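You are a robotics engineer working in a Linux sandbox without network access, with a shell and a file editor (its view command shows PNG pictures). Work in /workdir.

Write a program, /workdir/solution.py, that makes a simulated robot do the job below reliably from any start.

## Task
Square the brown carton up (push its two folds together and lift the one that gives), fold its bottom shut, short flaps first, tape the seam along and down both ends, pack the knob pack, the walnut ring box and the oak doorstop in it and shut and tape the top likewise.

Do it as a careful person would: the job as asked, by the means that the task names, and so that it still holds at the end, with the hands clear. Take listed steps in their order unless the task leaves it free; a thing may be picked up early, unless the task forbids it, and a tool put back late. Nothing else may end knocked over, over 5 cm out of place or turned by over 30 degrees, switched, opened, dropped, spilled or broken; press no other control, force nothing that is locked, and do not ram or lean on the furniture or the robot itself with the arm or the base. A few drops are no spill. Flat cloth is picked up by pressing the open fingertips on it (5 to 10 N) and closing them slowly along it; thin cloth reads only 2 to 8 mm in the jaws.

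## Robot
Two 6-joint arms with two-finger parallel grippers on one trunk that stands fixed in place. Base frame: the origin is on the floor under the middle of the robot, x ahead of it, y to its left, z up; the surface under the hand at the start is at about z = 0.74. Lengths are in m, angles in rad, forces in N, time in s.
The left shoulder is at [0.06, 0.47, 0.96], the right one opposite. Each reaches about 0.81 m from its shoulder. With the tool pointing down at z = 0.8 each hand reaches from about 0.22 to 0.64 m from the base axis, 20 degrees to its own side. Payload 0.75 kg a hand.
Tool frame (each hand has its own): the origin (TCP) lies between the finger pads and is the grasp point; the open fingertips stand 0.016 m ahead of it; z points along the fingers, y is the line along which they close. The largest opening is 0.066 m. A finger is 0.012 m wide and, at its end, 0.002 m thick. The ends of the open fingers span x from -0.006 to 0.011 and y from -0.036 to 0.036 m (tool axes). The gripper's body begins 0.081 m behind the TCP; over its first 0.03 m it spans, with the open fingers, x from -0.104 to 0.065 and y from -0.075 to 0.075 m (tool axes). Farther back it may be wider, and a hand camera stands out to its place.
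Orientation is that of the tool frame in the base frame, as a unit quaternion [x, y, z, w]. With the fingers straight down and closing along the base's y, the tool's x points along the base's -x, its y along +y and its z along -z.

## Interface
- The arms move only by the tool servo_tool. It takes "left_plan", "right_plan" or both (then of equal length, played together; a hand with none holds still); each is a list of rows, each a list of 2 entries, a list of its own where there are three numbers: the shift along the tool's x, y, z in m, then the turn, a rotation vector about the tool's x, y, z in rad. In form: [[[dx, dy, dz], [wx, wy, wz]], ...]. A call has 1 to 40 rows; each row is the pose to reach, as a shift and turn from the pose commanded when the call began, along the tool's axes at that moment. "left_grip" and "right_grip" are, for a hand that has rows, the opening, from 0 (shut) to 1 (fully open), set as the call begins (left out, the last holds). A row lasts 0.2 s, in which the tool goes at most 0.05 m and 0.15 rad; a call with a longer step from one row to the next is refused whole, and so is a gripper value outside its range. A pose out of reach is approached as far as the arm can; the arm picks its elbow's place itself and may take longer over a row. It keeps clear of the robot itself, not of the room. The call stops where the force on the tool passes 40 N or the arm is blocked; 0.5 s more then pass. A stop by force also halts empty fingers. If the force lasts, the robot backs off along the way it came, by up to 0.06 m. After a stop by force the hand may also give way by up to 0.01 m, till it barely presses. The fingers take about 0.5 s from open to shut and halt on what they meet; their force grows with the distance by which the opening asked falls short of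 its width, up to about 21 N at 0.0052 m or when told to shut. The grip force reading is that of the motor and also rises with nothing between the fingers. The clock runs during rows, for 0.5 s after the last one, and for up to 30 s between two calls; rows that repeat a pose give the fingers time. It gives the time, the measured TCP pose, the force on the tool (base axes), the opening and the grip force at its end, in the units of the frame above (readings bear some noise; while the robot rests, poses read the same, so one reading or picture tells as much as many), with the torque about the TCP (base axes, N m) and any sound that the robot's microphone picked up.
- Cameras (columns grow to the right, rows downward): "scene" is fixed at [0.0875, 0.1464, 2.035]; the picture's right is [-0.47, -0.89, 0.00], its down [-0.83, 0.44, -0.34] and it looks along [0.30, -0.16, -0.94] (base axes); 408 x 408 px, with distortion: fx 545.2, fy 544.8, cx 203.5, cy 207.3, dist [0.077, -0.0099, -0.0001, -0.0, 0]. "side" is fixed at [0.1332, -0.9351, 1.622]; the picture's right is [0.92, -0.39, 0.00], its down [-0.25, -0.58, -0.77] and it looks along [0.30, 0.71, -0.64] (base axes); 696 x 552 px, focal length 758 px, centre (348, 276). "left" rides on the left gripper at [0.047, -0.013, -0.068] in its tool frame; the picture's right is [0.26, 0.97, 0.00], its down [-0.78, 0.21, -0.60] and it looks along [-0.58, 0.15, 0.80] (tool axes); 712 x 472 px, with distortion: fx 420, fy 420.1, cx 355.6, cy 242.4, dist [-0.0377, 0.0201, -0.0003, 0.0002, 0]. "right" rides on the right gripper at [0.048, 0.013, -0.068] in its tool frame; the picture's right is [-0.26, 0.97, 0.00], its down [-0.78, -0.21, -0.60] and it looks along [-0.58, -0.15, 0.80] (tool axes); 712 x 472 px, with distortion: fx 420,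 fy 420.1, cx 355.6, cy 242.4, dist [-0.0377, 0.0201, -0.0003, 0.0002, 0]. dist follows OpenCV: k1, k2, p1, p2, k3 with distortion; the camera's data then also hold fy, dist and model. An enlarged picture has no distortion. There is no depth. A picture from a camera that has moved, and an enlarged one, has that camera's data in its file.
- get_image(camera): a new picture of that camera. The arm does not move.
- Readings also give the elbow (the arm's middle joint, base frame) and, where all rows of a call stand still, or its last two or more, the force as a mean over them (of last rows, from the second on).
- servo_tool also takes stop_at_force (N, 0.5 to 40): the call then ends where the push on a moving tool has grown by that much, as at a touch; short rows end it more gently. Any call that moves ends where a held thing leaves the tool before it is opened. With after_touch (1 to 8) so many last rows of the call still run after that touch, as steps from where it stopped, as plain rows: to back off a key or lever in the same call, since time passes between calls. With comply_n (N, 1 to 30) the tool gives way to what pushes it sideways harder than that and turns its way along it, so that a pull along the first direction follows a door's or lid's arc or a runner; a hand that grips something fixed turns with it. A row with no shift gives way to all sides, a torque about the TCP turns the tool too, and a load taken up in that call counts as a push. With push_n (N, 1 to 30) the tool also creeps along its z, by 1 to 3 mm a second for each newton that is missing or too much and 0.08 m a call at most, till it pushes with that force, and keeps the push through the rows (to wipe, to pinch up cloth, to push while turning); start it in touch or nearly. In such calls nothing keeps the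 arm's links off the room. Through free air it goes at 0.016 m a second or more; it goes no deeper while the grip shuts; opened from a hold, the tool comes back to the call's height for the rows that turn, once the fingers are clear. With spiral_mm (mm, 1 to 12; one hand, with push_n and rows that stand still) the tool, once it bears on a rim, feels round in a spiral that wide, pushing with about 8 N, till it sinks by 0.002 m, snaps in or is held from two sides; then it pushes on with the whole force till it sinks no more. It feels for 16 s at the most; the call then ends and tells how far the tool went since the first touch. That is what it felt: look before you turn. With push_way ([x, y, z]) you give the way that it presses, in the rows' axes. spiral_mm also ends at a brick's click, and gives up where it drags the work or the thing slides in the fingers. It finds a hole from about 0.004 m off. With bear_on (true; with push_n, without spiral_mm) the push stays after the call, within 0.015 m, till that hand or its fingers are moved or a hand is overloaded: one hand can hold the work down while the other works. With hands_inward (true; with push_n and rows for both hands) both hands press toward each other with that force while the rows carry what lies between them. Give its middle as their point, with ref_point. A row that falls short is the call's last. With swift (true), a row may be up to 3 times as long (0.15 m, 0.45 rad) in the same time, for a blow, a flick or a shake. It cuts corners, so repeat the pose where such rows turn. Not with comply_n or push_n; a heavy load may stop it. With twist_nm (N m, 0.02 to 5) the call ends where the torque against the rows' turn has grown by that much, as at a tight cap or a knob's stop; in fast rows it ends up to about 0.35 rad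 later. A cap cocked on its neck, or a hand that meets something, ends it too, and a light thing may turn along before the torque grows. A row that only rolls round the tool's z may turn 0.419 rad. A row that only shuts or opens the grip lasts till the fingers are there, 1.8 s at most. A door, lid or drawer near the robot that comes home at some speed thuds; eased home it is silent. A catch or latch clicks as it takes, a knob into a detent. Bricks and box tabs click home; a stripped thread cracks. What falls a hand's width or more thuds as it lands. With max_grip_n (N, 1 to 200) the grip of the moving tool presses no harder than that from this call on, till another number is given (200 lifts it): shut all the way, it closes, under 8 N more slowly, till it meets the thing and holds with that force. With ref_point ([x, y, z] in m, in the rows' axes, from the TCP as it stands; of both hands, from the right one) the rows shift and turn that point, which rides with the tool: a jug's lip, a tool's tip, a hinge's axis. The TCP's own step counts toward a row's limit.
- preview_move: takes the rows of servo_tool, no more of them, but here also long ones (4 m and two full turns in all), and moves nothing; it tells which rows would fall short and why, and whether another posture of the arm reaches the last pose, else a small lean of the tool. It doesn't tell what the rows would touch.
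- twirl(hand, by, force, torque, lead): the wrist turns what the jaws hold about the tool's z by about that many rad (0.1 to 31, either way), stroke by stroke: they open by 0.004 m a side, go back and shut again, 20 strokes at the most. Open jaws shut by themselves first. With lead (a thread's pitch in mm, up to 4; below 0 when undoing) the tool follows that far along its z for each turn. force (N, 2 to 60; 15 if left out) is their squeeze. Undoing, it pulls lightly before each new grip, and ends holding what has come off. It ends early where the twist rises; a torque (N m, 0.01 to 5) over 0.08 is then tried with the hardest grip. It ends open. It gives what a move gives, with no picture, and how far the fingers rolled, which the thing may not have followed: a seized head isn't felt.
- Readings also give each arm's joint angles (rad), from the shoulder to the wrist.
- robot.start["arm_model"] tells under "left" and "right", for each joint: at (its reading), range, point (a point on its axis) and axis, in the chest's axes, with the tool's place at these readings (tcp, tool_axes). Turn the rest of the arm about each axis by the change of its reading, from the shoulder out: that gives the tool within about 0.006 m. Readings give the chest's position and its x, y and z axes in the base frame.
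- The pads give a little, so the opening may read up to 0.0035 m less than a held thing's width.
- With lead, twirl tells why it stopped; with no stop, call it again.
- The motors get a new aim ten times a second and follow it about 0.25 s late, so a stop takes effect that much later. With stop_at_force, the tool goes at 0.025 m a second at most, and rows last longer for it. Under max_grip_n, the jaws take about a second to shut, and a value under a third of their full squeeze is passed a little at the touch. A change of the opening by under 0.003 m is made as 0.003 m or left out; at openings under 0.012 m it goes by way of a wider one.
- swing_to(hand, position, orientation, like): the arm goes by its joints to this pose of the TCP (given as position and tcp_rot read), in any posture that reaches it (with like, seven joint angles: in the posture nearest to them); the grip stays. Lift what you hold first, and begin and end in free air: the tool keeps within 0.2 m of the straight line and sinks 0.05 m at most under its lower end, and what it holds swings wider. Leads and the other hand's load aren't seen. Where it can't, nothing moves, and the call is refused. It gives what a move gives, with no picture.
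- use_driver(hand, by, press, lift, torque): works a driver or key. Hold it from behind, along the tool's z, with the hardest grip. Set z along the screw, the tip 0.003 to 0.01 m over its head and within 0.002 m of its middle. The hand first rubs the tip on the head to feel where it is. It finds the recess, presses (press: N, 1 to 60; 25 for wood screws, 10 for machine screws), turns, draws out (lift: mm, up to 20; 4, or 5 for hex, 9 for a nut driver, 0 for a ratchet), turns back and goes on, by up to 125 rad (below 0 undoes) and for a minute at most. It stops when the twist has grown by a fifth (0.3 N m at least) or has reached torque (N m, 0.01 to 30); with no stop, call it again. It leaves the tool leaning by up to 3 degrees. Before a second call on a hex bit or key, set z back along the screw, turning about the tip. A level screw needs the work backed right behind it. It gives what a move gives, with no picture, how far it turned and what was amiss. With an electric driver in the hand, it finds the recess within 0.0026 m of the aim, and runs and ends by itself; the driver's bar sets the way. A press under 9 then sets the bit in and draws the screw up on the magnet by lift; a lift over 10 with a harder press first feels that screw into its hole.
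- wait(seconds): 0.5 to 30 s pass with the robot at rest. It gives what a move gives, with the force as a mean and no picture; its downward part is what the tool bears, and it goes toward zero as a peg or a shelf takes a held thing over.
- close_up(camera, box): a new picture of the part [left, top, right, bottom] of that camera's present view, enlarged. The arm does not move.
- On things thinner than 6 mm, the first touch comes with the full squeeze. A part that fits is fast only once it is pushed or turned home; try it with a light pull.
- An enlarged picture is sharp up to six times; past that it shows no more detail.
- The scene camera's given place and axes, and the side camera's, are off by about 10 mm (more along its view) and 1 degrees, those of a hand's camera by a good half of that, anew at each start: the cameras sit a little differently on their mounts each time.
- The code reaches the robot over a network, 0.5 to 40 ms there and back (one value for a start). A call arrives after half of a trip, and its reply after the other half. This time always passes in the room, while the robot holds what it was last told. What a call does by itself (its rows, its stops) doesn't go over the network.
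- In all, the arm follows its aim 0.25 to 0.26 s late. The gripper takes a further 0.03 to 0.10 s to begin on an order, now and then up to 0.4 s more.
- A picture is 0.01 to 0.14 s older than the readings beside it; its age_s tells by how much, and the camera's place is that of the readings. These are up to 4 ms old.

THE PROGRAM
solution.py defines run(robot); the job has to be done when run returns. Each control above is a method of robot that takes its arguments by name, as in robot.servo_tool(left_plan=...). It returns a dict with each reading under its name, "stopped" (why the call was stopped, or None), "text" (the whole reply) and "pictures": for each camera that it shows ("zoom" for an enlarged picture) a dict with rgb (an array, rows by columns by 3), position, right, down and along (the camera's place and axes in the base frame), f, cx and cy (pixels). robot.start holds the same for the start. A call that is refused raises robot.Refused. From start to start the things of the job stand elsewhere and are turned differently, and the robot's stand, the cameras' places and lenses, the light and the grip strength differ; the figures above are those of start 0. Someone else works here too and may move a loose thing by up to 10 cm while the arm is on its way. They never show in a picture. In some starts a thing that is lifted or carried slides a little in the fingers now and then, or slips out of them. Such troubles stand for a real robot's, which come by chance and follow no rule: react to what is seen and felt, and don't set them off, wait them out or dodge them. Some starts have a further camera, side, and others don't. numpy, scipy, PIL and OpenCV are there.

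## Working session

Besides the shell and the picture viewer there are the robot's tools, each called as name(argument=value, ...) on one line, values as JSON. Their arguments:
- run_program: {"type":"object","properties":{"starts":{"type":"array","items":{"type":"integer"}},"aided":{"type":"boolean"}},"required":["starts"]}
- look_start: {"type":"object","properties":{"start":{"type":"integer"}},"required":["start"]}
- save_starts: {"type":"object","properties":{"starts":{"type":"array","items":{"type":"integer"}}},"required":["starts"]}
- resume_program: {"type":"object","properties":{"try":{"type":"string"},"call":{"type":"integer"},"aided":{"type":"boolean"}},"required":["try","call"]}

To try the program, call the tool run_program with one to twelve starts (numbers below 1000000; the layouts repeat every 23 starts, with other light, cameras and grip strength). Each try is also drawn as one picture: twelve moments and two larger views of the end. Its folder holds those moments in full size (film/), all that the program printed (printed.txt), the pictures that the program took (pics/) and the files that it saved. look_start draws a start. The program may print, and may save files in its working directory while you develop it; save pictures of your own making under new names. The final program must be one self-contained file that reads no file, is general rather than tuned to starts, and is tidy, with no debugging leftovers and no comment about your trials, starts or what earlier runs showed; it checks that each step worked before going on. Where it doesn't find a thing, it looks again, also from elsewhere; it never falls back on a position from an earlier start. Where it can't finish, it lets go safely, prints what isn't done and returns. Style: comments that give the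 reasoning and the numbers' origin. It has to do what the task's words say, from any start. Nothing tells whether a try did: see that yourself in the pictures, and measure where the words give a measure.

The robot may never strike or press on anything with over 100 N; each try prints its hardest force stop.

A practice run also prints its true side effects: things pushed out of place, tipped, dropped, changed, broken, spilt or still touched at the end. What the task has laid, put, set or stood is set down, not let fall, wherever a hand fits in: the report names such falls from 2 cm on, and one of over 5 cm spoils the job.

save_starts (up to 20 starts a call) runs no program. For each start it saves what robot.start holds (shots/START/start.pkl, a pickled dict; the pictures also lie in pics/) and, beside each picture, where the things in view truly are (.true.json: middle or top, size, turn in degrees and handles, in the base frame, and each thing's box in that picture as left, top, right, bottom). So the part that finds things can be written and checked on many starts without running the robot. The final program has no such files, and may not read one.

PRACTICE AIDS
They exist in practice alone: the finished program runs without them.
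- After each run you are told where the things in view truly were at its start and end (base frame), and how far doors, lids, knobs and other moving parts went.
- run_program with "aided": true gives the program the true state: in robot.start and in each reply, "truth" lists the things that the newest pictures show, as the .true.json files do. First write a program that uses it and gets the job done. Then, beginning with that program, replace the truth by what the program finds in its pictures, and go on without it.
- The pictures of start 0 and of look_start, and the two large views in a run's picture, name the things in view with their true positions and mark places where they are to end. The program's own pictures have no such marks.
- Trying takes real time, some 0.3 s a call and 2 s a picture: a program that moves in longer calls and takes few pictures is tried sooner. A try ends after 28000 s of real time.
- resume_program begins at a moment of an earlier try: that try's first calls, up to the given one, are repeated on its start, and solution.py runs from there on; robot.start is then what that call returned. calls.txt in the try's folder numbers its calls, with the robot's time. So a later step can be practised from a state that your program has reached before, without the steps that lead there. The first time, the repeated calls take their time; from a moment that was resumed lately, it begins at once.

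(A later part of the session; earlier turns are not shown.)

```bash
cd /workdir; cat src/g_square.py; sed -n 1,200p runs/095_start21/log.txt | cut -c1-170 | tail -50; ls runs/095_start21 runs/095_start21/film
```

```text
# ------------------------------------------------------------------------------------ squaring up

TUBE_X = 0.45       # nearer in, the wrists meet the robot's stand when they take the lying carton


class Squarer(Handler):
    """Turns the flat carton into a tube that stands bottom up."""

    def find_flat(self):
        """The outline is the same after half a turn, but the dark slots between the flaps lie off the middle."""
        self.find(self.carton)
        view = self.close_view(self.carton, self.carton.state)
        light = np.where(view.mask(view.hidden), 1.0, view.light)
        xs, ys = np.meshgrid(np.linspace(-0.038, -0.02, 19), np.r_[-0.105:-0.06:0.005, 0.06:0.105:0.005])
        slots = [view.project(place(self.carton.pose @ turn_z(turn), np.dstack([xs, ys, 0 * xs + 0.008])))
                 for turn in (0, 180)]
        dark = [np.minimum(sample(light, pixels).min(1), 0).mean() for pixels in slots]
        self.carton.state[2] = wrap(self.carton.state[2] + 180 * np.argmin(dark))

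    def fold_hands(self, flat, angle=0.0, gap=0.0, lift=0.0, left_lean=18):
        """The shut fingertips on the two folds, with the right one swung up by an angle about its wall's crease.

        A tip that rests on the table has its leading corner 3 mm up at a lean of 18 degrees, and 6 mm at 36.
        So the left one meets only the lower layer and the right one the upper, and the squeeze parts them.
        """
        frame, wall = flat @ turn_z(90), 0.127
        left = shift(0, HALF_FLAT + gap, 0.0099 * sin(left_lean) + lift) @ self.left.leaning(left_lean, -90)
        right = (shift(0, wall - HALF_FLAT - wall * cos(angle) - gap, 0.0099 * sin(36) + wall * sin(angle) + lift)
                 @ self.right.leaning(36, -90))
        return {self.left: frame @ left @ shift(x=0.0014), self.right: frame @ right @ shift(x=0.0014)}

    def squaring_room(self, flat):
        """The solids that the carton and the hands take up on the table from squaring to standing."""
        poses = [*self.fold_hands(flat, gap=0.025).values(), *self.fold_hands(flat).values(),
                 self.fold_hands(flat, gap=0.03, left_lean=45)[self.left]]
        tube = on_table(TUBE_X, flat[1, 3] + HALF_FLAT - HALF_LENGTH, -90)
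        return ([solid for pose in poses for solid in hand_at(pose, 0)] + [place(flat, solid) for solid in FLAT_SHAPE]
                + [np.vstack([place(tube, lying_shape(90)[0]), place(on_table(*WORK, -90), standing_shape(WALL, 0)[0])])])

    def squaring_place(self):
        """As far to the right as the left arm and the tape gun allow, which leaves the most room for the items."""
        gun = Plan.covered(self.gun.solids(), 1.0, 0.012)
        for y in np.arange(-0.21, 0, 0.01):
            if not (Plan.covered(self.squaring_room(on_table(0.385, y, -90)), 0.064) & gun).any():
                break
        return on_table(0.385, y, -90)

    def drag_path(self, target):
        """Up to a quarter turn toward the target. Large turns are made midway between the stand, leaflet and gun."""
        x, y, yaw = self.carton.state
        turn = np.clip(wrap(yaw_of(target) - yaw), -90, 90)
        stops = [self.carton.pose, on_table(*target[:2, 3], yaw + turn)]
        if abs(turn) > 30:
            y = max(target[1, 3], np.vstack(self.gun.solids())[:, 1].max() + 0.21)
            stops[1:1] = on_table(0.41, y, yaw), on_table(0.41, y, yaw + turn)
        return stops[:1] + interpolate({0: stops[0]}, {0: stops[1:]}, 0.02, 0.1)[0]

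    def drag_hands(self, path):
        """Both hands' ways with their fingertips on the carton, as near to its middle as the arms reach, or None."""
        middle = path[len(path) // 2]
        for x, y in sorted(itertools.product((0, -0.02, -0.04, -0.06), (0, 0.02, 0.04, 0.06, -0.02, -0.04)), key=norm):
            spots = {arm: place(inv(middle), middle[:3, 3] + (x, y + arm.side * 0.075, 0)) for arm in self.arms}
            hands = {arm: [self.on_flat(arm, pose, spot) for pose in path] for arm, spot in spots.items()}
            if all(np.all(np.abs(spots[arm][:2]) < (0.145, 0.1)) and norm(arm.wrist(shift(z=0.07) @ pose)) < arm.REACH - 0.008
                   for arm in self.arms for pose in hands[arm]):
                return hands
        return None

    @staticmethod
    def on_flat(arm, flat, spot):
        return shift(*place(flat, spot)) @ shift(z=0.014) @ turn_z(arm.side * 30) @ arm.leaning(30, -90)

    def drag_plan(self, target):
        """The carton's way and the hands' ways. Where only one hand reaches it, that one brings it nearer first."""
        path = self.drag_path(target)
        if hands := self.drag_hands(path):
            return path, hands
        x, y, yaw = self.carton.state
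        arm, end = self.left if y > -0.08 else self.right, on_table(0.41, np.clip(-0.08, y - 0.1, y + 0.1), yaw)
        path = path[:1] + interpolate({0: path[0]}, {0: [end]}, 0.02, 0.1)[0]
        return path, {arm: [self.on_flat(arm, pose, (0, 0, 0)) for pose in path]}

    def drag(self):
        """Slides the flat carton under the fingertips until its folds face the hands."""
        def plan():
            self.find_flat()
            self.make_room([place(pose, solid) for pose in self.drag_plan(target)[0] for solid in FLAT_SHAPE],
                           self.squaring_room(target))
            return {arm: [shift(z=0.07) @ poses[0]] + poses for arm, poses in self.drag_plan(target)[1].items()}

        for _ in range(6):
            self.find_flat()
            target = self.squaring_place()
            if np.all(np.less(distance(self.carton.pose, target), (0.012, 0.08))):
                return self.make_room(self.squaring_room(self.carton.pose))
            self.close_in(self.carton, plan, grip=0.0)
            path, hands = self.drag_plan(target)
            self.settle({arm: shift(z=0.012) @ poses[0] for arm, poses in hands.items()}, within=0.003)
            self.press({arm: poses[0] for arm, poses in hands.items()}, 6, step=0.006)
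            for i in range(1, len(path), 3):
                self.press({arm: poses[i:i + 3] for arm, poses in hands.items()}, 6, within=7, step=0.015)
                self.learn(hands, LEVEL, within=0.004)
            self.stay(hands)
            for arm in hands:
                arm.lead[:2] = 0    # or the hands would drag the carton on as they ease off
            self.stay(hands, hold=0)
            self.rise(hands, 0.07, step=0.015)
            self.carton.state[:] = *path[-1][:2, 3], yaw_of(path[-1])
            self.park()
        raise Failed("the flat carton does not slide into place")

    def square(self):
        """Pushes the two folds together and lifts the right one, on past square, as the creases spring back."""
        left, right, flat = self.left, self.right, self.carton
        self.close_in(flat, lambda: {arm: [self.fold_hands(flat.pose, gap=0.025, lift=0.08)[arm], pose]
                                     for arm, pose in self.fold_hands(flat.pose).items()}, grip=0.0)
        self.settle(self.fold_hands(flat.pose, gap=0.02, lift=0.015), step=0.015)
        if not self.glance(flat, glimpse=True):
            raise Failed("the flat carton is not between the hands")
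        frame = (flat.pose @ turn_z(90))[:3, :3]

        def fold(angles, squeeze, lift, **pose):
            """The squeeze acts from fold to fold, the lift along the right fold's arc."""
            chord = np.array([0, 0.195 + 0.127 * cos(angles[-1]), -0.127 * sin(angles[-1])])
            force = squeeze * chord / norm(chord) + lift * np.array([0, sin(angles[-1]), cos(angles[-1])])
            poses = [self.fold_hands(flat.pose, angle, **pose) for angle in angles]
            self.move({arm: [hands[arm] for hands in poses] for arm in self.arms}, step=0.008,
                      push={right: frame @ force, left: frame @ (0, -force[1], -1.5)})
            self.debug(angles[-1])

        # The tips come down close to the folds, as they would dig in if they slid far over the table.
        self.settle(self.fold_hands(flat.pose, gap=0.007, lift=0.012), axes=LEVEL, step=0.005)
        self.settle(self.fold_hands(flat.pose, gap=0.007, lift=0.004), step=0.004)
        self.press(self.fold_hands(flat.pose, gap=0.007), 4, within=2, step=0.003)
        fold([0], 10, -1)
        fold([0], 18, 3)
        fold([5, 10, 15], 18, 7)
        fold([25, 35, 45], 9, 6)
        if abs(norm(left.pose[:3, 3] - right.pose[:3, 3]) - 0.298) > 0.01:
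            raise Failed("the fold did not give")
        fold([55], 6, 4, left_lean=45)
        fold([65, 75, 85, 95, 105], 3, 4, left_lean=45)
        self.move({left: [self.fold_hands(flat.pose, gap=0.03, left_lean=45)[left],
                          self.fold_hands(flat.pose, gap=0.12, lift=0.1, left_lean=45)[left]]})
        for angles, down in (([115, 125, 135, 145], 6), ([130, 115, 100, 85, 70], 0)):
            self.move({right: [self.fold_hands(flat.pose, angle)[right] for angle in angles]}, step=0.008, hold=5,
                      push={right: (0, 0, -down)})
            self.debug(angles[-1])
        self.move({right: shift(0, -0.03, 0.06) @ right.goal})
        # From above, the lean of the short walls hardly shows. They spring back to within 4 degrees of 88.
        middle = place(flat.pose, (0.0985 - HALF_FLAT, 0, 0))
        self.carton = Thing("carton", lying_shape, 180, (*middle[:2], flat.state[2], 88), [1])
        self.carton.seen = self.carton.known = True
        self.park()
        self.find(self.carton)
199 see knob p [ 553 -349] [61] 1.00 1.00 | ([0.552, -0.348], 61.0)
200 see oak do [ 552 -446] [149] 0.98 1.00 | ([0.55, -0.444], 149.0)
201 see walnut [563 106] [-151] 0.94 1.00 | ([0.564, 0.107], 120.0)
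204 see carton [ 380 -187] [-92] 0.95 0.92 | ([0.381, -0.121], -92.0)
207 see carton [ 380 -187] [-92] 0.94 0.90 | ([0.381, -0.121], -92.0)
215 0 : 380 -114 742 -91 0 W 2.0  | l 11 10 -8 w0 | r 4 -8 -2 w0
216 0 : 382 -95 742 -93 0 W 2.0  | l 42 37 -15 w0 | r 12 -28 -4 w0
217 15 : 382 -94 742 -93 0 W 2.0  | l 44 39 -15 w0 | r 10 -31 -4 w0
218 45 : 382 -94 742 -93 0 W 2.0  | l 32 30 -15 w0 | r 10 -20 1 w0
218 FAIL square_up>square : the fold did not give
Trouble: the fold did not give
222 see carton [ 379 -187] [-92] 0.51 1.00 | ([0.383, -0.093], -93.0)
224 see carton [ 380 -159] [-93] 0.91 1.00 | ([0.383, -0.093], -93.0)
226 see carton [ 380 -159] [-93] 0.95 1.00 | ([0.383, -0.093], -93.0)
228 see knob p [ 552 -349] [61] 0.98 1.00 | ([0.552, -0.348], 61.0)
229 see oak do [ 552 -446] [149] 0.99 1.00 | ([0.55, -0.444], 149.0)
230 see walnut [564 106] [-151] 0.91 1.00 | ([0.564, 0.107], 120.0)
234 see carton [ 380 -158] [-93] 0.96 0.52 | 
244 see carton [ 385 -184] [-92] 0.88 1.00 | ([0.387, -0.119], -92.0)
246 see knob p [ 553 -349] [61] 0.99 1.00 | ([0.552, -0.348], 61.0)
247 see oak do [ 552 -446] [149] 1.00 1.00 | ([0.55, -0.444], 149.0)
248 see walnut [563 106] [-151] 0.94 1.00 | ([0.564, 0.107], 120.0)
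252 see carton [ 385 -184] [-92] 0.96 0.92 | ([0.387, -0.119], -92.0)
255 see carton [ 385 -184] [-92] 0.95 0.89 | ([0.387, -0.119], -92.0)
262 0 : 384 -105 742 -91 0 W 2.0  | l 23 22 -9 w0 | r 6 -15 -3 w0
263 0 : 385 -92 742 -92 0 W 2.0  | l 42 37 -11 w0 | r 11 -28 -4 w0
264 15 : 385 -91 742 -92 0 W 2.0  | l 42 41 -13 w0 | r 9 -32 -5 w0
265 45 : 385 -91 742 -92 0 W 2.0  | l 31 30 -11 w0 | r 9 -19 1 w0
265 FAIL square_up>square : the fold did not give
Trouble: the fold did not give
269 see carton [ 383 -183] [-92] 0.52 1.00 | ([0.386, -0.087], -92.0)
271 see carton [ 384 -153] [-92] 0.92 1.00 | ([0.386, -0.087], -92.0)
273 see carton [ 384 -153] [-92] 0.90 1.00 | ([0.386, -0.087], -92.0)
275 see knob p [ 552 -349] [61] 1.00 1.00 | ([0.552, -0.348], 61.0)
276 see oak do [ 552 -446] [149] 1.00 1.00 | ([0.55, -0.444], 149.0)
277 see walnut [564 106] [-151] 0.93 1.00 | ([0.564, 0.107], 120.0)
281 see carton [ 384 -152] [-92] 0.97 0.52 | ([0.386, -0.087], -92.0)
291 see carton [ 383 -184] [-92] 0.88 1.00 | ([0.384, -0.118], -92.0)
293 see knob p [ 553 -349] [61] 1.00 1.00 | ([0.552, -0.348], 61.0)
294 see oak do [ 552 -446] [149] 1.00 1.00 | ([0.55, -0.444], 149.0)
295 see walnut [563 106] [-151] 0.94 1.00 | ([0.564, 0.107], 120.0)
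299 see carton [ 383 -184] [-92] 0.92 0.92 | ([0.384, -0.118], -92.0)
302 see carton [ 383 -184] [-92] 0.94 0.89 | ([0.384, -0.118], -92.0)
309 0 : 382 -119 742 -91 0 W 2.0  | l 10 9 -6 w0 | r 1 -1 -2 w0
310 0 : 383 -89 742 -92 0 W 2.0  | l 42 35 -11 w0 | r 13 -30 -4 w0
311 15 : 383 -89 742 -93 0 W 2.0  | l 43 40 -15 w0 | r 11 -32 -2 w0
312 45 : 383 -89 742 -93 0 W 2.0  | l 32 30 -13 w0 | r 12 -20 3 w0
312 FAIL square_up>square : the fold did not give
Trouble: the fold did not give
NOT DONE square
runs/095_start21:
at_52.pkl
at_93.pkl
calls.txt
film
film.png
log.txt
pics
printed.txt
see_054_0.jpg
see_056_0.jpg
see_058_0.jpg
see_060_0.jpg
see_062_0.jpg
see_075_0.jpg
see_076_0.jpg
see_077_0.jpg
see_078_0.jpg
see_090_0.jpg
see_091_0.jpg
see_092_0.jpg
see_093_0.jpg
see_094_0.jpg
see_096_0.jpg
see_098_0.jpg
see_099_0.jpg
see_100_0.jpg
see_101_0.jpg
see_103_0.jpg
see_126_0.jpg
see_127_0.jpg
see_128_0.jpg
see_129_0.jpg
see_131_0.jpg
see_151_0.jpg
see_152_0.jpg
see_153_0.jpg
see_157_0.jpg
see_170_0.jpg
see_172_0.jpg
see_173_0.jpg
see_174_0.jpg
see_175_0.jpg
see_178_0.jpg
see_199_0.jpg
see_200_0.jpg
see_201_0.jpg
see_204_0.jpg
see_207_0.jpg
see_222_0.jpg
see_224_0.jpg
see_226_0.jpg
see_228_0.jpg
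see_229_0.jpg
see_230_0.jpg
see_234_0.jpg
see_244_0.jpg
see_246_0.jpg
see_247_0.jpg
see_248_0.jpg
see_252_0.jpg
see_255_0.jpg
see_269_0.jpg
see_271_0.jpg
see_273_0.jpg
see_275_0.jpg
see_276_0.jpg
see_277_0.jpg
see_281_0.jpg
see_291_0.jpg
see_293_0.jpg
see_294_0.jpg
see_295_0.jpg
see_299_0.jpg
see_302_0.jpg
shot_219_0.jpg
shot_266_0.jpg
shot_313_0.jpg
solution.py
trace.txt

runs/095_start21/film:
00_0s.png
01_17s.png
02_44s.png
03_73s.png
04_107s.png
05_146s.png
06_190s.png
07_245s.png
08_308s.png
09_388s.png
10_481s.png
11_578s.png
```

```bash
cd /workdir; cat src/a_core.py
```

```text
"""Squares up a flat carton, shuts and tapes its bottom, packs three things, shuts and tapes its top.

Lengths are in metres. Poses are 4 x 4 matrices; a hand's pose is that of the point between its
fingertips, with the tool's axes. Joint angles are in radians, all other angles in degrees.
"""
import itertools
from collections import namedtuple
from contextlib import suppress
from functools import partial

import cv2
import numpy as np
from scipy.optimize import least_squares
from scipy.spatial.transform import Rotation

TABLE = 0.74        # height of the table top; both hands feel for it, which ties all heights to it
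TIP = 0.016         # the fingertips stand this far ahead of the TCP
FULL_OPEN = 0.066


class Failed(Exception):
    """A step did not have the effect that it should have."""


# ---------------------------------------------------------------------------------------- geometry

def shift(x=0.0, y=0.0, z=0.0):
    pose = np.eye(4)
    pose[:3, 3] = x, y, z
    return pose


def motion(offset, rotvec):
    pose = shift(*offset)
    pose[:3, :3] = cv2.Rodrigues(np.asarray(rotvec, float))[0]
    return pose


def turn_x(angle):
    return motion((0, 0, 0), (np.radians(angle), 0, 0))


def turn_y(angle):
    return motion((0, 0, 0), (0, np.radians(angle), 0))


def turn_z(angle):
    return motion((0, 0, 0), (0, 0, np.radians(angle)))


def on_table(x, y, yaw=0.0):
    return shift(x, y, TABLE) @ turn_z(yaw)


def yaw_of(pose):
    return np.degrees(np.arctan2(pose[1, 0], pose[0, 0]))


def rotvec_of(pose):
    return Rotation.from_matrix(pose[:3, :3]).as_rotvec()


def place(pose, points):
    return np.asarray(points, float) @ pose[:3, :3].T + pose[:3, 3]


def blend(a, b, share):
    """The pose that lies the given share of the way from a to b."""
    pose = a @ motion((0, 0, 0), share * rotvec_of(inv(a) @ b))
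    pose[:3, 3] = a[:3, 3] + share * (b[:3, 3] - a[:3, 3])
    return pose


def distance(a, b):
    """How far apart two poses are, as a length and as an angle in radians."""
    return norm(a[:3, 3] - b[:3, 3]), norm(rotvec_of(inv(a) @ b))


def wrap(angle, period=360.0):
    return (angle + period / 2) % period - period / 2


def sin(angle):
    return np.sin(np.radians(angle))


def cos(angle):
    return np.cos(np.radians(angle))


def block(xs, ys, zs):
    """The corners of a block; its bounds are given in millimetres."""
    return np.array(list(itertools.product(xs, ys, zs)), float) / 1000


inv, norm = np.linalg.inv, np.linalg.norm
DOWN = turn_y(180)  # fingers down and closing along y; the bulky side of the hand points to +x
LEVEL = np.eye(3)[:2]


# -------------------------------------------------------------------------------------------- arms

# The hand as convex solids, measured in pictures of it: finger rail, camera, bulky side, wrist.
HAND_BODY = [block((-21, 21), (-80, 80), (-122, -95)), block((22, 65), (-26, 26), (-113, -88)),
             block((-125, -22), (-22, 22), (-160, -113)), block((-35, 35), (-35, 35), (-230, -120))]


def fingers(width):
    """The last 45 mm of both fingers, which taper to their tips, as measured in pictures."""
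    one = np.vstack([block((-1.4, 8.5), (0.2, 1.3), (0,)), block((-18.3, 17.2), (5.1, 21.5), (-45,))])
    return [(one + (0, width / 2, 0)) * (1, side, 1) for side in (1, -1)]


def whole_fingers(width, start=0.0):
    """Both fingers, generously, from a distance behind their tips up to the rail."""
    one = np.vstack([block((-3 - 0.4 * start, 10 + 0.3 * start), (-1, 3 + 0.5 * start), (1 - start,)),
                     block((-30, 30), (-1, 38), (-70, -95))])
    return [(one + (0, width / 2, 0)) * (1, side, 1) for side in (1, -1)]


def hand_at(pose, width):
    return [place(pose, part) for part in HAND_BODY + whole_fingers(width)]


HAND_POINTS = np.vstack(hand_at(np.eye(4), FULL_OPEN) + fingers(FULL_OPEN))


class Arm:
    """One arm's kinematics, with the errors of its readings: an offset for each joint and a shift."""

    # Link lengths, and the upper arm's built-in bend, as robot.start["arm_model"] has them.
    UPPER, FORE, HAND, BEND = 0.3059, 0.3000, 0.1997 + TIP, 0.1974
    REACH = 0.592   # of the wrist; a stretched arm cannot make up for its sag
    STIFFNESS = np.array([72, 225, 220, 95, 140, 30])   # N m per rad, from the joints' lag under known loads

    def __init__(self, name, start):
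        self.name = name
        self.side = 1 if name == "left" else -1
        model = start["arm_model"][name]
        self.shoulder = np.add(model["point"][1], start["chest position"])
        self.limits = np.delete(model["range"], 2, axis=0) + (0.02, -0.02)  # joint 3 is a dummy
        self.errors = np.zeros(9)
        self.load = []      # what the hand holds, as solids in its own frame
        self.put_back = None    # the step that returns this to where it was taken from
        self.busy = False   # it holds the work, and must not be parked for a better view
        self.far = 0.615    # the leaflets' stands begin here at the nearest
        self.read(start)
        self.rebase()

    def read(self, reply):
        self.joints = np.delete(reply[self.name + "_joint angles"], 2)
        turned = Rotation.from_quat(reply[self.name + "_tcp_rot"]).as_rotvec()
        self.reading = motion(reply[self.name + "_position"], turned) @ shift(z=TIP)
        self.width = reply[self.name + "_grip_width"]
        self.pressure = reply[self.name + "_wrist_force"][2] - 2    # on the way down, 2 N of it are the joints' friction

    def rebase(self):
        """Takes the measured pose for the commanded one, as the robot does after a stop."""
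        self.command = self.reading
        self.aim_at(self.joints)

    def aim_at(self, posture):
        self.goal, self.posture = self.actual(posture), posture
        self.lead = np.zeros(3)     # how far the command has to lie beyond the goal for the hand to get there
        self.force = np.zeros(3)    # what the fingertips are to push with at the goal
        self.deeper = 0.0           # how much lower than reckoned they have to be sent for that

    def leaning(self, lean, roll):
        """The hand's attitude, leaning out to its own side. At a roll of 90 its bulky side is outward, at -90 inward."""
        return turn_x(-self.side * lean) @ turn_z(self.side * roll) @ DOWN

    def nominal(self, joints):
        waist, upper, elbow, roll, pitch, spin = np.degrees(joints)
        base = shift(*self.shoulder) @ turn_z(-self.side * waist)
        wrist = (base @ turn_y(upper + np.degrees(self.BEND)) @ shift(z=self.UPPER)
                 @ turn_y(elbow - 90 - np.degrees(self.BEND)) @ shift(x=self.FORE))
        return (wrist @ turn_x(-self.side * roll) @ turn_y(pitch) @ turn_x(-self.side * spin)
                @ turn_y(90) @ shift(z=self.HAND))

    def actual(self, joints, errors=None):
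        errors = self.errors if errors is None else errors
        return shift(*errors[6:]) @ self.nominal(joints + errors[:6])

    @property
    def pose(self):
        return self.actual(self.joints) @ inv(self.nominal(self.joints)) @ self.reading

    def jacobian(self, joints):
        return np.array([(self.nominal(joints + step) - self.nominal(joints))[:3, 3] for step in 1e-5 * np.eye(6)]) / 1e-5

    def give(self, joints, force):
        """How far the soft joints must be commanded past a posture for the fingertips to push with a force."""
        return self.jacobian(joints) @ force / self.STIFFNESS if force.any() else 0.0

    def hardness(self):
        """The force for each metre by which fingertips that cannot slide are sent deeper; it is 1 to 5 N a millimetre."""
        jacobian = self.jacobian(self.joints)
        return inv(jacobian.T / self.STIFFNESS @ jacobian)[2, 2]

    def solids(self):
        """The whole arm as convex solids, a little too large, for telling what it hides."""
        pose, bulk = self.pose, block(*[(-48, 48)] * 3)
        waist, upper = np.degrees(self.joints[:2])
        elbow = place(shift(*self.shoulder) @ turn_z(-self.side * waist) @ turn_y(upper + np.degrees(self.BEND)),
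                      (0, 0, self.UPPER))
        links = itertools.pairwise([self.shoulder, elbow, place(pose, (0, 0, -self.HAND))])
        return [np.vstack([bulk + a, bulk + b]) for a, b in links] + hand_at(pose, self.width)

    def wrist(self, pose):
        return pose[:3, 3] - self.HAND * pose[:3, 2] - self.errors[6:] - self.shoulder

    def solutions(self, pose):
        """Both postures (as they would be read) for a pose; one beyond reach gives the stretched arm."""
        wrist = self.wrist(pose)
        span = min(norm(wrist), self.UPPER + self.FORE - 0.004)
        azimuth, rise = np.arctan2(wrist[1], wrist[0]), np.arcsin(wrist[2] / norm(wrist))
        at_shoulder = np.arccos((self.UPPER ** 2 + span ** 2 - self.FORE ** 2) / (2 * self.UPPER * span))
        at_wrist = np.arcsin(np.sin(at_shoulder) * self.UPPER / self.FORE)
        upper, droop = np.pi / 2 - rise - at_shoulder - self.BEND, at_wrist - rise
        rest = inv(turn_z(np.degrees(azimuth)) @ turn_y(np.degrees(droop))) @ pose @ turn_y(-90)
        found = []
        for flip in (1, -1):
            roll = np.arctan2(flip * rest[1, 0], -flip * rest[2, 0])
            spin = np.arctan2(flip * rest[0, 1], flip * rest[0, 2])
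            joints = np.array([-self.side * azimuth, upper, droop + np.pi / 2 - upper, -self.side * roll,
                               flip * np.arccos(np.clip(rest[0, 0], -1, 1)), -self.side * spin])
            found.append(wrap(joints - self.errors[:6], 2 * np.pi))
        return found

    def follow(self, poses, posture, slack):
        """The postures that lead through neighbouring poses from the given one on."""
        path = []
        for pose in poses:
            turns = [wrap(joints - posture, 2 * np.pi) for joints in self.solutions(pose)]
            posture = np.clip(posture + min(turns, key=norm), *self.limits.T)
            short, askew = distance(self.actual(posture), pose)
            if short > slack or askew > 10 * slack:
                raise Failed(f"the {self.name} arm does not reach {np.round(pose[:3, 3], 3)}")
            path.append(posture)
        return path

    def posture_for(self, poses):
        """The posture from which the arm gets through all poses farthest from its joints' ends, or None."""
        if max(norm(self.wrist(pose)) for pose in poses) > self.REACH:
            return None
        dense = [poses[0]] + interpolate({self: poses[0]}, {self: poses}, 0.03, 0.2)[self]
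        best, best_room = None, -np.inf
        for first in self.solutions(poses[0]):
            try:
                path = np.array(self.follow(dense, first, slack=0.002))
            except Failed:
                continue
            room = min((path - self.limits[:, 0])[:, 3:].min(), (self.limits[:, 1] - path)[:, 3:].min())
            if room > best_room:
                best, best_room = path[0], room
        return best

    def parked(self, wrist):
        """The arm drawn in high and to its own side, out of the scene camera's view of the work."""
        return np.r_[-0.7, -0.65, 2.2, wrist]

    def route(self, end, obstacles):
        """Postures up to `end`, so close to each other that the robot follows the same joint path."""
        def through(*stops):
            return [joints for a, b in itertools.pairwise(stops)
                    for joints in np.linspace(a, b, int(np.abs(b - a).max() / 0.12) + 2)[1:]]

        def raised(joints, height):
            pose = self.actual(joints)
            pose[2, 3] = height + max(self.actual(ends)[2, 3] for ends in (start, end))
            return np.clip(min(self.solutions(pose), key=lambda other: norm(other - joints)), *self.limits.T)

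        def drawn_in(joints, share):
            return joints + share * (self.parked(joints[3:]) - joints)

        # The arm goes no farther out of its way than it must, and rather keeps a load over the table.
        start = self.posture
        floor = min(TABLE + 0.08, *(self.outline(joints)[:, 2].min() - 0.005 for joints in (start, end)))
        detours = ([(drawn_in, 0)] + [(raised, height) for height in (0.01, 0.04, 0.1, 0.2) if self.load]
                   + [(drawn_in, share) for share in (0.3, 0.6, 1)])
        for detour, amount in detours:
            path = through(start, detour(start, amount), detour(end, amount), end)
            if self.stays_clear(path, floor, obstacles):
                break
        return path

    def outline(self, joints):
        return place(self.actual(joints), np.vstack([HAND_POINTS, *self.load]))

    def stays_clear(self, postures, floor, obstacles=(), margin=0.03):
        """Whether hand and load stay above a floor, the robot's stand and upright cylinders, and short of the leaflets.

        The stand reaches to x = 0.2 and z = 0.833. Leaflets that face the robot lean back; those that face away
        overhang to 35 mm behind their foot.
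        """
        x, y, z = np.vstack([self.outline(joints) for joints in postures]).T
        return (np.all(z > np.where(x < 0.2 + margin, 0.833 + 0.6 * margin, floor))
                and np.all((x < self.far + np.minimum(0.005 + 0.45 * (z - TABLE), 0.03)) | (z > 1.03))
                and all(np.all((z > top) | (np.hypot(x - cx, y - cy) > radius)) for cx, cy, radius, top in obstacles))


def interpolate(starts, paths, step, turn):
    """Fills in poses, the same number for each arm, so that none is more than a step from the last."""
    dense = {arm: [starts[arm]] for arm in paths}
    for i in range(max(map(len, paths.values()))):
        legs = {arm: (dense[arm][-1], path[min(i, len(path) - 1)]) for arm, path in paths.items()}
        count = max(np.max(np.divide(distance(*leg), (step, turn))) for leg in legs.values())
        count = max(1, int(np.ceil(count - 1e-6)))
        for arm, leg in legs.items():
            dense[arm] += [blend(*leg, (j + 1) / count) for j in range(count)]
    return {arm: poses[1:] for arm, poses in dense.items()}


def together(steps):
    """Turns a list of poses for several hands into a path for each hand."""
    return {arm: [poses[arm] for poses in steps] for arm in steps[0]}


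class Mover:
    """Moves the hands to true poses, in spite of the readings' errors and the soft joints."""

    def __init__(self, robot):
        self.robot = robot
        self.left, self.right = self.arms = Arm("left", robot.start), Arm("right", robot.start)

    def play(self, postures, grip=None, hold=1, **options):
        """Sends the arms through postures, as rows of tool poses."""
        paths = {arm: [arm.nominal(joints) @ shift(z=-TIP) for joints in path] for arm, path in postures.items()}
        rows = interpolate({arm: arm.command @ shift(z=-TIP) for arm in paths}, paths, 0.048, 0.145)
        rows = {arm: poses + poses[-1:] * hold for arm, poses in rows.items()}
        if grip is not None:
            options.update({arm.name + "_grip": grip[arm] if isinstance(grip, dict) else grip for arm in rows})
        for first in range(0, max(map(len, rows.values())), 40):
            for arm, poses in rows.items():
                steps = [shift(z=TIP) @ inv(arm.command) @ pose for pose in poses[first:first + 40]]
                options[arm.name + "_plan"] = [[s[:3, 3].tolist(), rotvec_of(s).tolist()] for s in steps]
            reply = self.robot.servo_tool(**options)
            trouble = reply["stopped"] or next((reply[key] for key in reply if "out of reach" in key), None)
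            for arm in self.arms:
                arm.read(reply)
                if reply["stopped"] or any(key.startswith(arm.name) and "out of reach" in key for key in reply):
                    arm.rebase()
                elif arm in rows:
                    arm.command = rows[arm][first:first + 40][-1] @ shift(z=TIP)
                    if trouble:
                        arm.aim_at(arm.joints)
            if trouble:
                raise Failed(trouble)

    def move(self, paths, step=0.03, turn=0.12, push=None, **options):
        """Moves straight through true poses; on the way each hand's push changes to the given one, or to none."""
        paths = {arm: path if isinstance(path, list) else [path] for arm, path in paths.items()}
        dense = interpolate({arm: arm.goal for arm in paths}, paths, step, turn)
        postures, forces, push = {}, {}, push or {}
        for arm, poses in dense.items():
            arm.deeper *= arm in push
            lead = arm.lead - (0, 0, arm.deeper)
            postures[arm] = arm.follow([shift(*lead) @ pose for pose in poses], arm.posture, 0.012 + norm(lead))
            forces[arm] = np.linspace(arm.force, push.get(arm, np.zeros(3)), len(poses) + 1)[1:]
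        self.play({arm: [joints + arm.give(joints, force) for joints, force in zip(path, forces[arm])]
                   for arm, path in postures.items()}, **options)
        for arm, poses in dense.items():
            arm.goal, arm.posture, arm.force = poses[-1], postures[arm][-1], forces[arm][-1]

    def learn(self, arms, axes=np.eye(3), point=(0, 0, 0), within=0.0):
        """Leads from now on by what the hands' point trails along the axes. Returns the arms that trailed."""
        lags = {arm: axes.T @ axes @ (place(arm.goal, point) - place(arm.pose, point)) for arm in arms}
        trailing = [arm for arm in arms if norm(lags[arm]) > within]
        for arm in trailing:
            arm.lead = np.clip(arm.lead + 0.9 * lags[arm], -0.03, 0.03)
        return trailing

    def settle(self, paths, within=0.002, axes=np.eye(3), point=(0, 0, 0), **options):
        """Moves, then corrects along the given axes until the hands' point is where it should be."""
        self.move(paths, **options)
        for _ in range(4):
            trailing = self.learn(paths, axes, point, within)
            if not trailing:
                break
            self.stay(trailing)

    def press(self, paths, force, within=2.5, **options):
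        """Moves while pressing down, then corrects the hands' heights until each of them reads that force."""
        self.move(paths, push={arm: (0, 0, -force) for arm in paths}, **options)
        for _ in range(4):
            amiss = [arm for arm in paths if abs(arm.pressure - force) > within]
            if not amiss:
                break
            for arm in amiss:
                arm.deeper += np.clip(0.8 * (force - arm.pressure) / arm.hardness(), -0.005, 0.005)
            self.stay(amiss)

    def stay(self, arms, **options):
        self.move({arm: arm.goal for arm in arms}, push={arm: arm.force for arm in arms}, **options)

    def grip(self, arms, width):
        self.stay(arms, grip=min(width / FULL_OPEN, 1.0), hold=3)

    def rise(self, arms, height, **options):
        self.move({arm: shift(z=height) @ arm.goal for arm in arms}, **options)

    def obstacles(self):
        return []

    def swing(self, postures, **options):
        """Goes joint by joint to postures, by way of the parking place where the direct way is unsafe."""
        for arm, end in postures.items():
            if arm.posture[4] * end[4] < 0:
                self.bend_over(arm, end)
        self.play({arm: arm.route(end, self.obstacles()) for arm, end in postures.items()}, **options)
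        for arm, end in postures.items():
            arm.aim_at(end)
            if np.abs(arm.joints - end).max() > 0.5:
                arm.aim_at(arm.joints)
                raise Failed(f"the {arm.name} arm ended in another posture")

    def bend_over(self, arm, end):
        """Bends the wrist to its other side. Rows of poses cannot lead through a straight wrist."""
        before, after = (arm.parked((end[3], np.copysign(0.5, joints[4]), end[5])) for joints in (arm.posture, end))
        self.swing({arm: before}, hold=0)
        tcp = arm.nominal(after) @ shift(z=-TIP)
        arm.read(self.robot.swing_to(hand=arm.name, position=tcp[:3, 3].tolist(), like=np.insert(after, 2, 0).tolist(),
                                     orientation=Rotation.from_matrix(tcp[:3, :3]).as_quat().tolist()))
        arm.command, arm.posture = arm.nominal(after), after

    @staticmethod
    def postures_for(plans):
        postures = {arm: arm.posture_for(plan) for arm, plan in plans.items()}
        if any(posture is None for posture in postures.values()):
            raise Failed("the work is out of reach")
        return postures

    def approach(self, plans, **options):
        """Swings to the first pose of each plan, in a posture that serves for the whole plan."""
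        self.swing(self.postures_for(plans), **options)

    @staticmethod
    def in_reach(plan, options):
        """The first of the options for which the arms get through plan(option)."""
        for option in options:
            if all(arm.posture_for(poses) is not None for arm, poses in plan(option).items()):
                return option
        raise Failed("the work is out of reach")

    def park(self, *arms):
        away = {arm: arm.parked(arm.posture[3:]) for arm in arms or self.arms if not arm.busy}
        away = {arm: posture for arm, posture in away.items() if np.abs(posture - arm.posture).max() > 0.05}
        if away:
            self.swing(away)
```

```bash
cd /workdir; cat dev/build.sh; wc dev/*.py; sed -n '/^20[5-9] /p;/^21[0-9] /p' runs/095_start21/trace.txt | cut -c1-220; head -3 runs/095_start21/trace.txt; sed -n 1,12p runs/095_start21/log.txt | cut -c1-200
```

```text
#!/bin/bash
# build.sh [exp.py]: solution.py = src + harness + experiment; without arguments the final program
cd /workdir
cat src/*.py > dev/lib.py
if [ $# -gt 0 ]; then cat src/*.py dev/harness.py "$@" > solution.py; else cat src/*.py > solution.py; fi
python3 -m py_compile solution.py
    91    377   5198 dev/base.py
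     4     14    282 dev/c1.py
    51    202   2788 dev/cam.py
    96    480   6428 dev/dry.py
   116    814   7734 dev/e1.py
    21     48   1060 dev/e10.py
    11     26    409 dev/e11.py
    12     24    393 dev/e12.py
    17     29    765 dev/e13.py
    20     40    916 dev/e14.py
    16     44    879 dev/e15.py
    26     68   1369 dev/e16.py
     8     19    422 dev/e17.py
    16     30    801 dev/e18.py
    20     39    843 dev/e19.py
    19    137   1227 dev/e2.py
    33     86   1827 dev/e20.py
    24     61   1043 dev/e21.py
    23     64   1133 dev/e22.py
    21     49    923 dev/e23.py
    14     31    547 dev/e24.py
    19     64   1313 dev/e25.py
    24     66   1484 dev/e26.py
    21     57   1165 dev/e27.py
    16     47   1028 dev/e28.py
    20     52   1321 dev/e29.py
    14    125   1243 dev/e3.py
    15     28    614 dev/e30.py
    25     67   1558 dev/e31.py
    20     49   1239 dev/e32.py
    13     33    699 dev/e33.py
    20     58   1331 dev/e34.py
    19     48   1154 dev/e35.py
    15     36    827 dev/e36.py
    23     70   1556 dev/e37.py
    29     73   1767 dev/e38.py
    24     56   1415 dev/e39.py
    23    202   1694 dev/e4.py
    20     63   1134 dev/e40.py
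     7     33    420 dev/e41.py
    13     37    758 dev/e42.py
    20     60   1050 dev/e43.py
     7     13    265 dev/e44.py
    24     71   1304 dev/e45.py
    27     86   1727 dev/e46.py
    15     39    723 dev/e5.py
     5      8    225 dev/e6.py
    16     28    735 dev/e7.py
    16     40    785 dev/e8.py
    21     42    974 dev/e9.py
     4     20    320 dev/ed.py
    16     41    717 dev/fake.py
    42    150   2333 dev/fite.py
    27     99   1417 dev/fitk.py
    18     69   1308 dev/fitt.py
     4      7     86 dev/full.py
   140    546   8187 dev/harness.py
   214    761  13081 dev/kin.py
    15     79   1013 dev/lay.py
    28     99   1903 dev/ld.py
  2045  12809 107859 dev/lib.py
     9     51    708 dev/mm.py
    11     39    533 dev/mont.py
    17     95   1130 dev/near.py
    13     44    648 dev/p1.py
    15     53    915 dev/p2.py
    10     34    492 dev/p3.py
    16     49    954 dev/p4.py
    11     43    586 dev/p5.py
     9     35    513 dev/plan.py
    17     65   1055 dev/rect.py
    13     48    708 dev/sees.py
    45    150   2533 dev/sim.py
    15     67    807 dev/slide.py
     8     18    450 dev/t1.py
    16     45    942 dev/t2.py
    16     59    999 dev/t3.py
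    19     61    910 dev/t4.py
     7     34    291 dev/t5.py
    11     41   1010 dev/t6.py
    12     26    656 dev/t7.py
    15     42    734 dev/t8.py
     9     44    750 dev/t9.py
    12     44    531 dev/tab.py
    14     45    675 dev/tru.py
     7     31    455 dev/txt.py
    12     47    757 dev/x1.py
     5     20    293 dev/x2.py
     4     12    188 dev/x3.py
     7     13    221 dev/x4.py
    19     76   1355 dev/y1.py
    23     74   1058 dev/y2.py
    10     33    664 dev/y3.py
    15     57    823 dev/y4.py
     6     17    346 dev/y5.py
  4191  20625 232409 total
205 servo settle<square l [386 -3 756] c[2 -7 11] F[-4 5 2] w0 r [371 -370 760] c[4 3 3] F[-2 -1 2] w0
206 servo settle<square r [374 -370 759] c[4 3 4] F[-3 1 1] w0
207 close zoom<close_view
208 servo settle<square l [386 -16 752] c[2 -7 12] F[-4 7 2] w0 r [374 -356 758] c[4 2 2] F[-2 -1 2] w0
209 servo settle<square l [387 -16 746] c[1 -7 10] F[-3 4 1] w0 r [373 -356 750] c[5 2 2] F[-2 -1 3] w0
210 servo press<square l [387 -17 743] c[-1 -2 0] F[0 2 10] w0 r [374 -356 746] c[2 2 -1] F[-4 -3 10] w0
211 servo press<square l [387 -17 743] c[-1 -2 3] F[-1 2 8] w0 r [374 -356 746] c[2 2 1] F[-4 -3 10] w0
212 servo press<square r [374 -356 746] c[2 2 2] F[-2 -3 7] w0
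213 servo press<square l [387 -17 743] c[-1 -2 5] F[0 1 8] w0
214 servo press<square l [387 -17 743] c[-1 -2 6] F[3 -3 6] w0
215 servo fold<square l [374 -34 751] c[-9 -17 13] F[-2 6 1] w0 r [370 -342 747] c[2 10 5] F[-1 -1 0] w0
216 servo fold<square l [344 -62 758] c[4 -6 14] F[-1 2 1] w0 r [363 -322 749] c[6 3 7] F[-1 0 0] w0 [carton [382 -95 742] -93 t0]
217 servo fold<square l [342 -63 757] c[2 -9 16] F[-1 2 1] w0 r [365 -314 781] c[4 3 8] F[2 0 -3] w0
218 servo fold<square l [353 -54 757] c[6 -3 9] F[-2 2 2] w0 r [366 -292 834] c[6 4 10] F[0 -1 -2] w0
219 close zoom<shot
1 servo swing<calibrate l [164 558 1024] c[0 0 4] F[2 1 1] w66 r [187 -573 1025] c[-3 -2 1] F[3 -1 1] w66 [gun [424 -553 769] 12 t0]
2 get_i overview<calibrate
3 servo swing<approach l [307 1 862] c[3 -1 -2] F[-3 6 1] w66
== cal 52
54 see carton [ 337 -262] [70] 0.86 1.00 | ([0.357, -0.199], -110.0)
56 see tape g [ 428 -558] [12] 0.92 1.00 | ([0.424, -0.553], 12.0)
58 see knob p [379 -25] [15] 0.98 1.00 | ([0.377, -0.025], 15.0)
60 see oak do [508  25] [-110] 0.99 1.00 | ([0.505, 0.026], -110.0)
62 see walnut [317  87] [35] 0.94 1.00 | ([0.316, 0.088], -55.0)
72 felt 0.7429 : 357 -199 742 -110 0 W 2.0  | l 2 -3 -7 w0 | r 1 -1 6 w66
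75 see carton [ 337 -262] [70] 0.86 1.00 | ([0.357, -0.199], -110.0)
76 see knob p [379 -26] [15] 0.95 1.00 | ([0.377, -0.025], 15.0)
77 see oak do [508  25] [-110] 1.00 1.00 | ([0.505, 0.026], -110.0)
78 see walnut [317  87] [35] 0.95 1.00 | ([0.316, 0.088], -55.0)
87 felt 0.7458 : 357 -199 742 -110 0 W 2.0  | l 1 2 3 w0 | r 2 3 -10 w0
```

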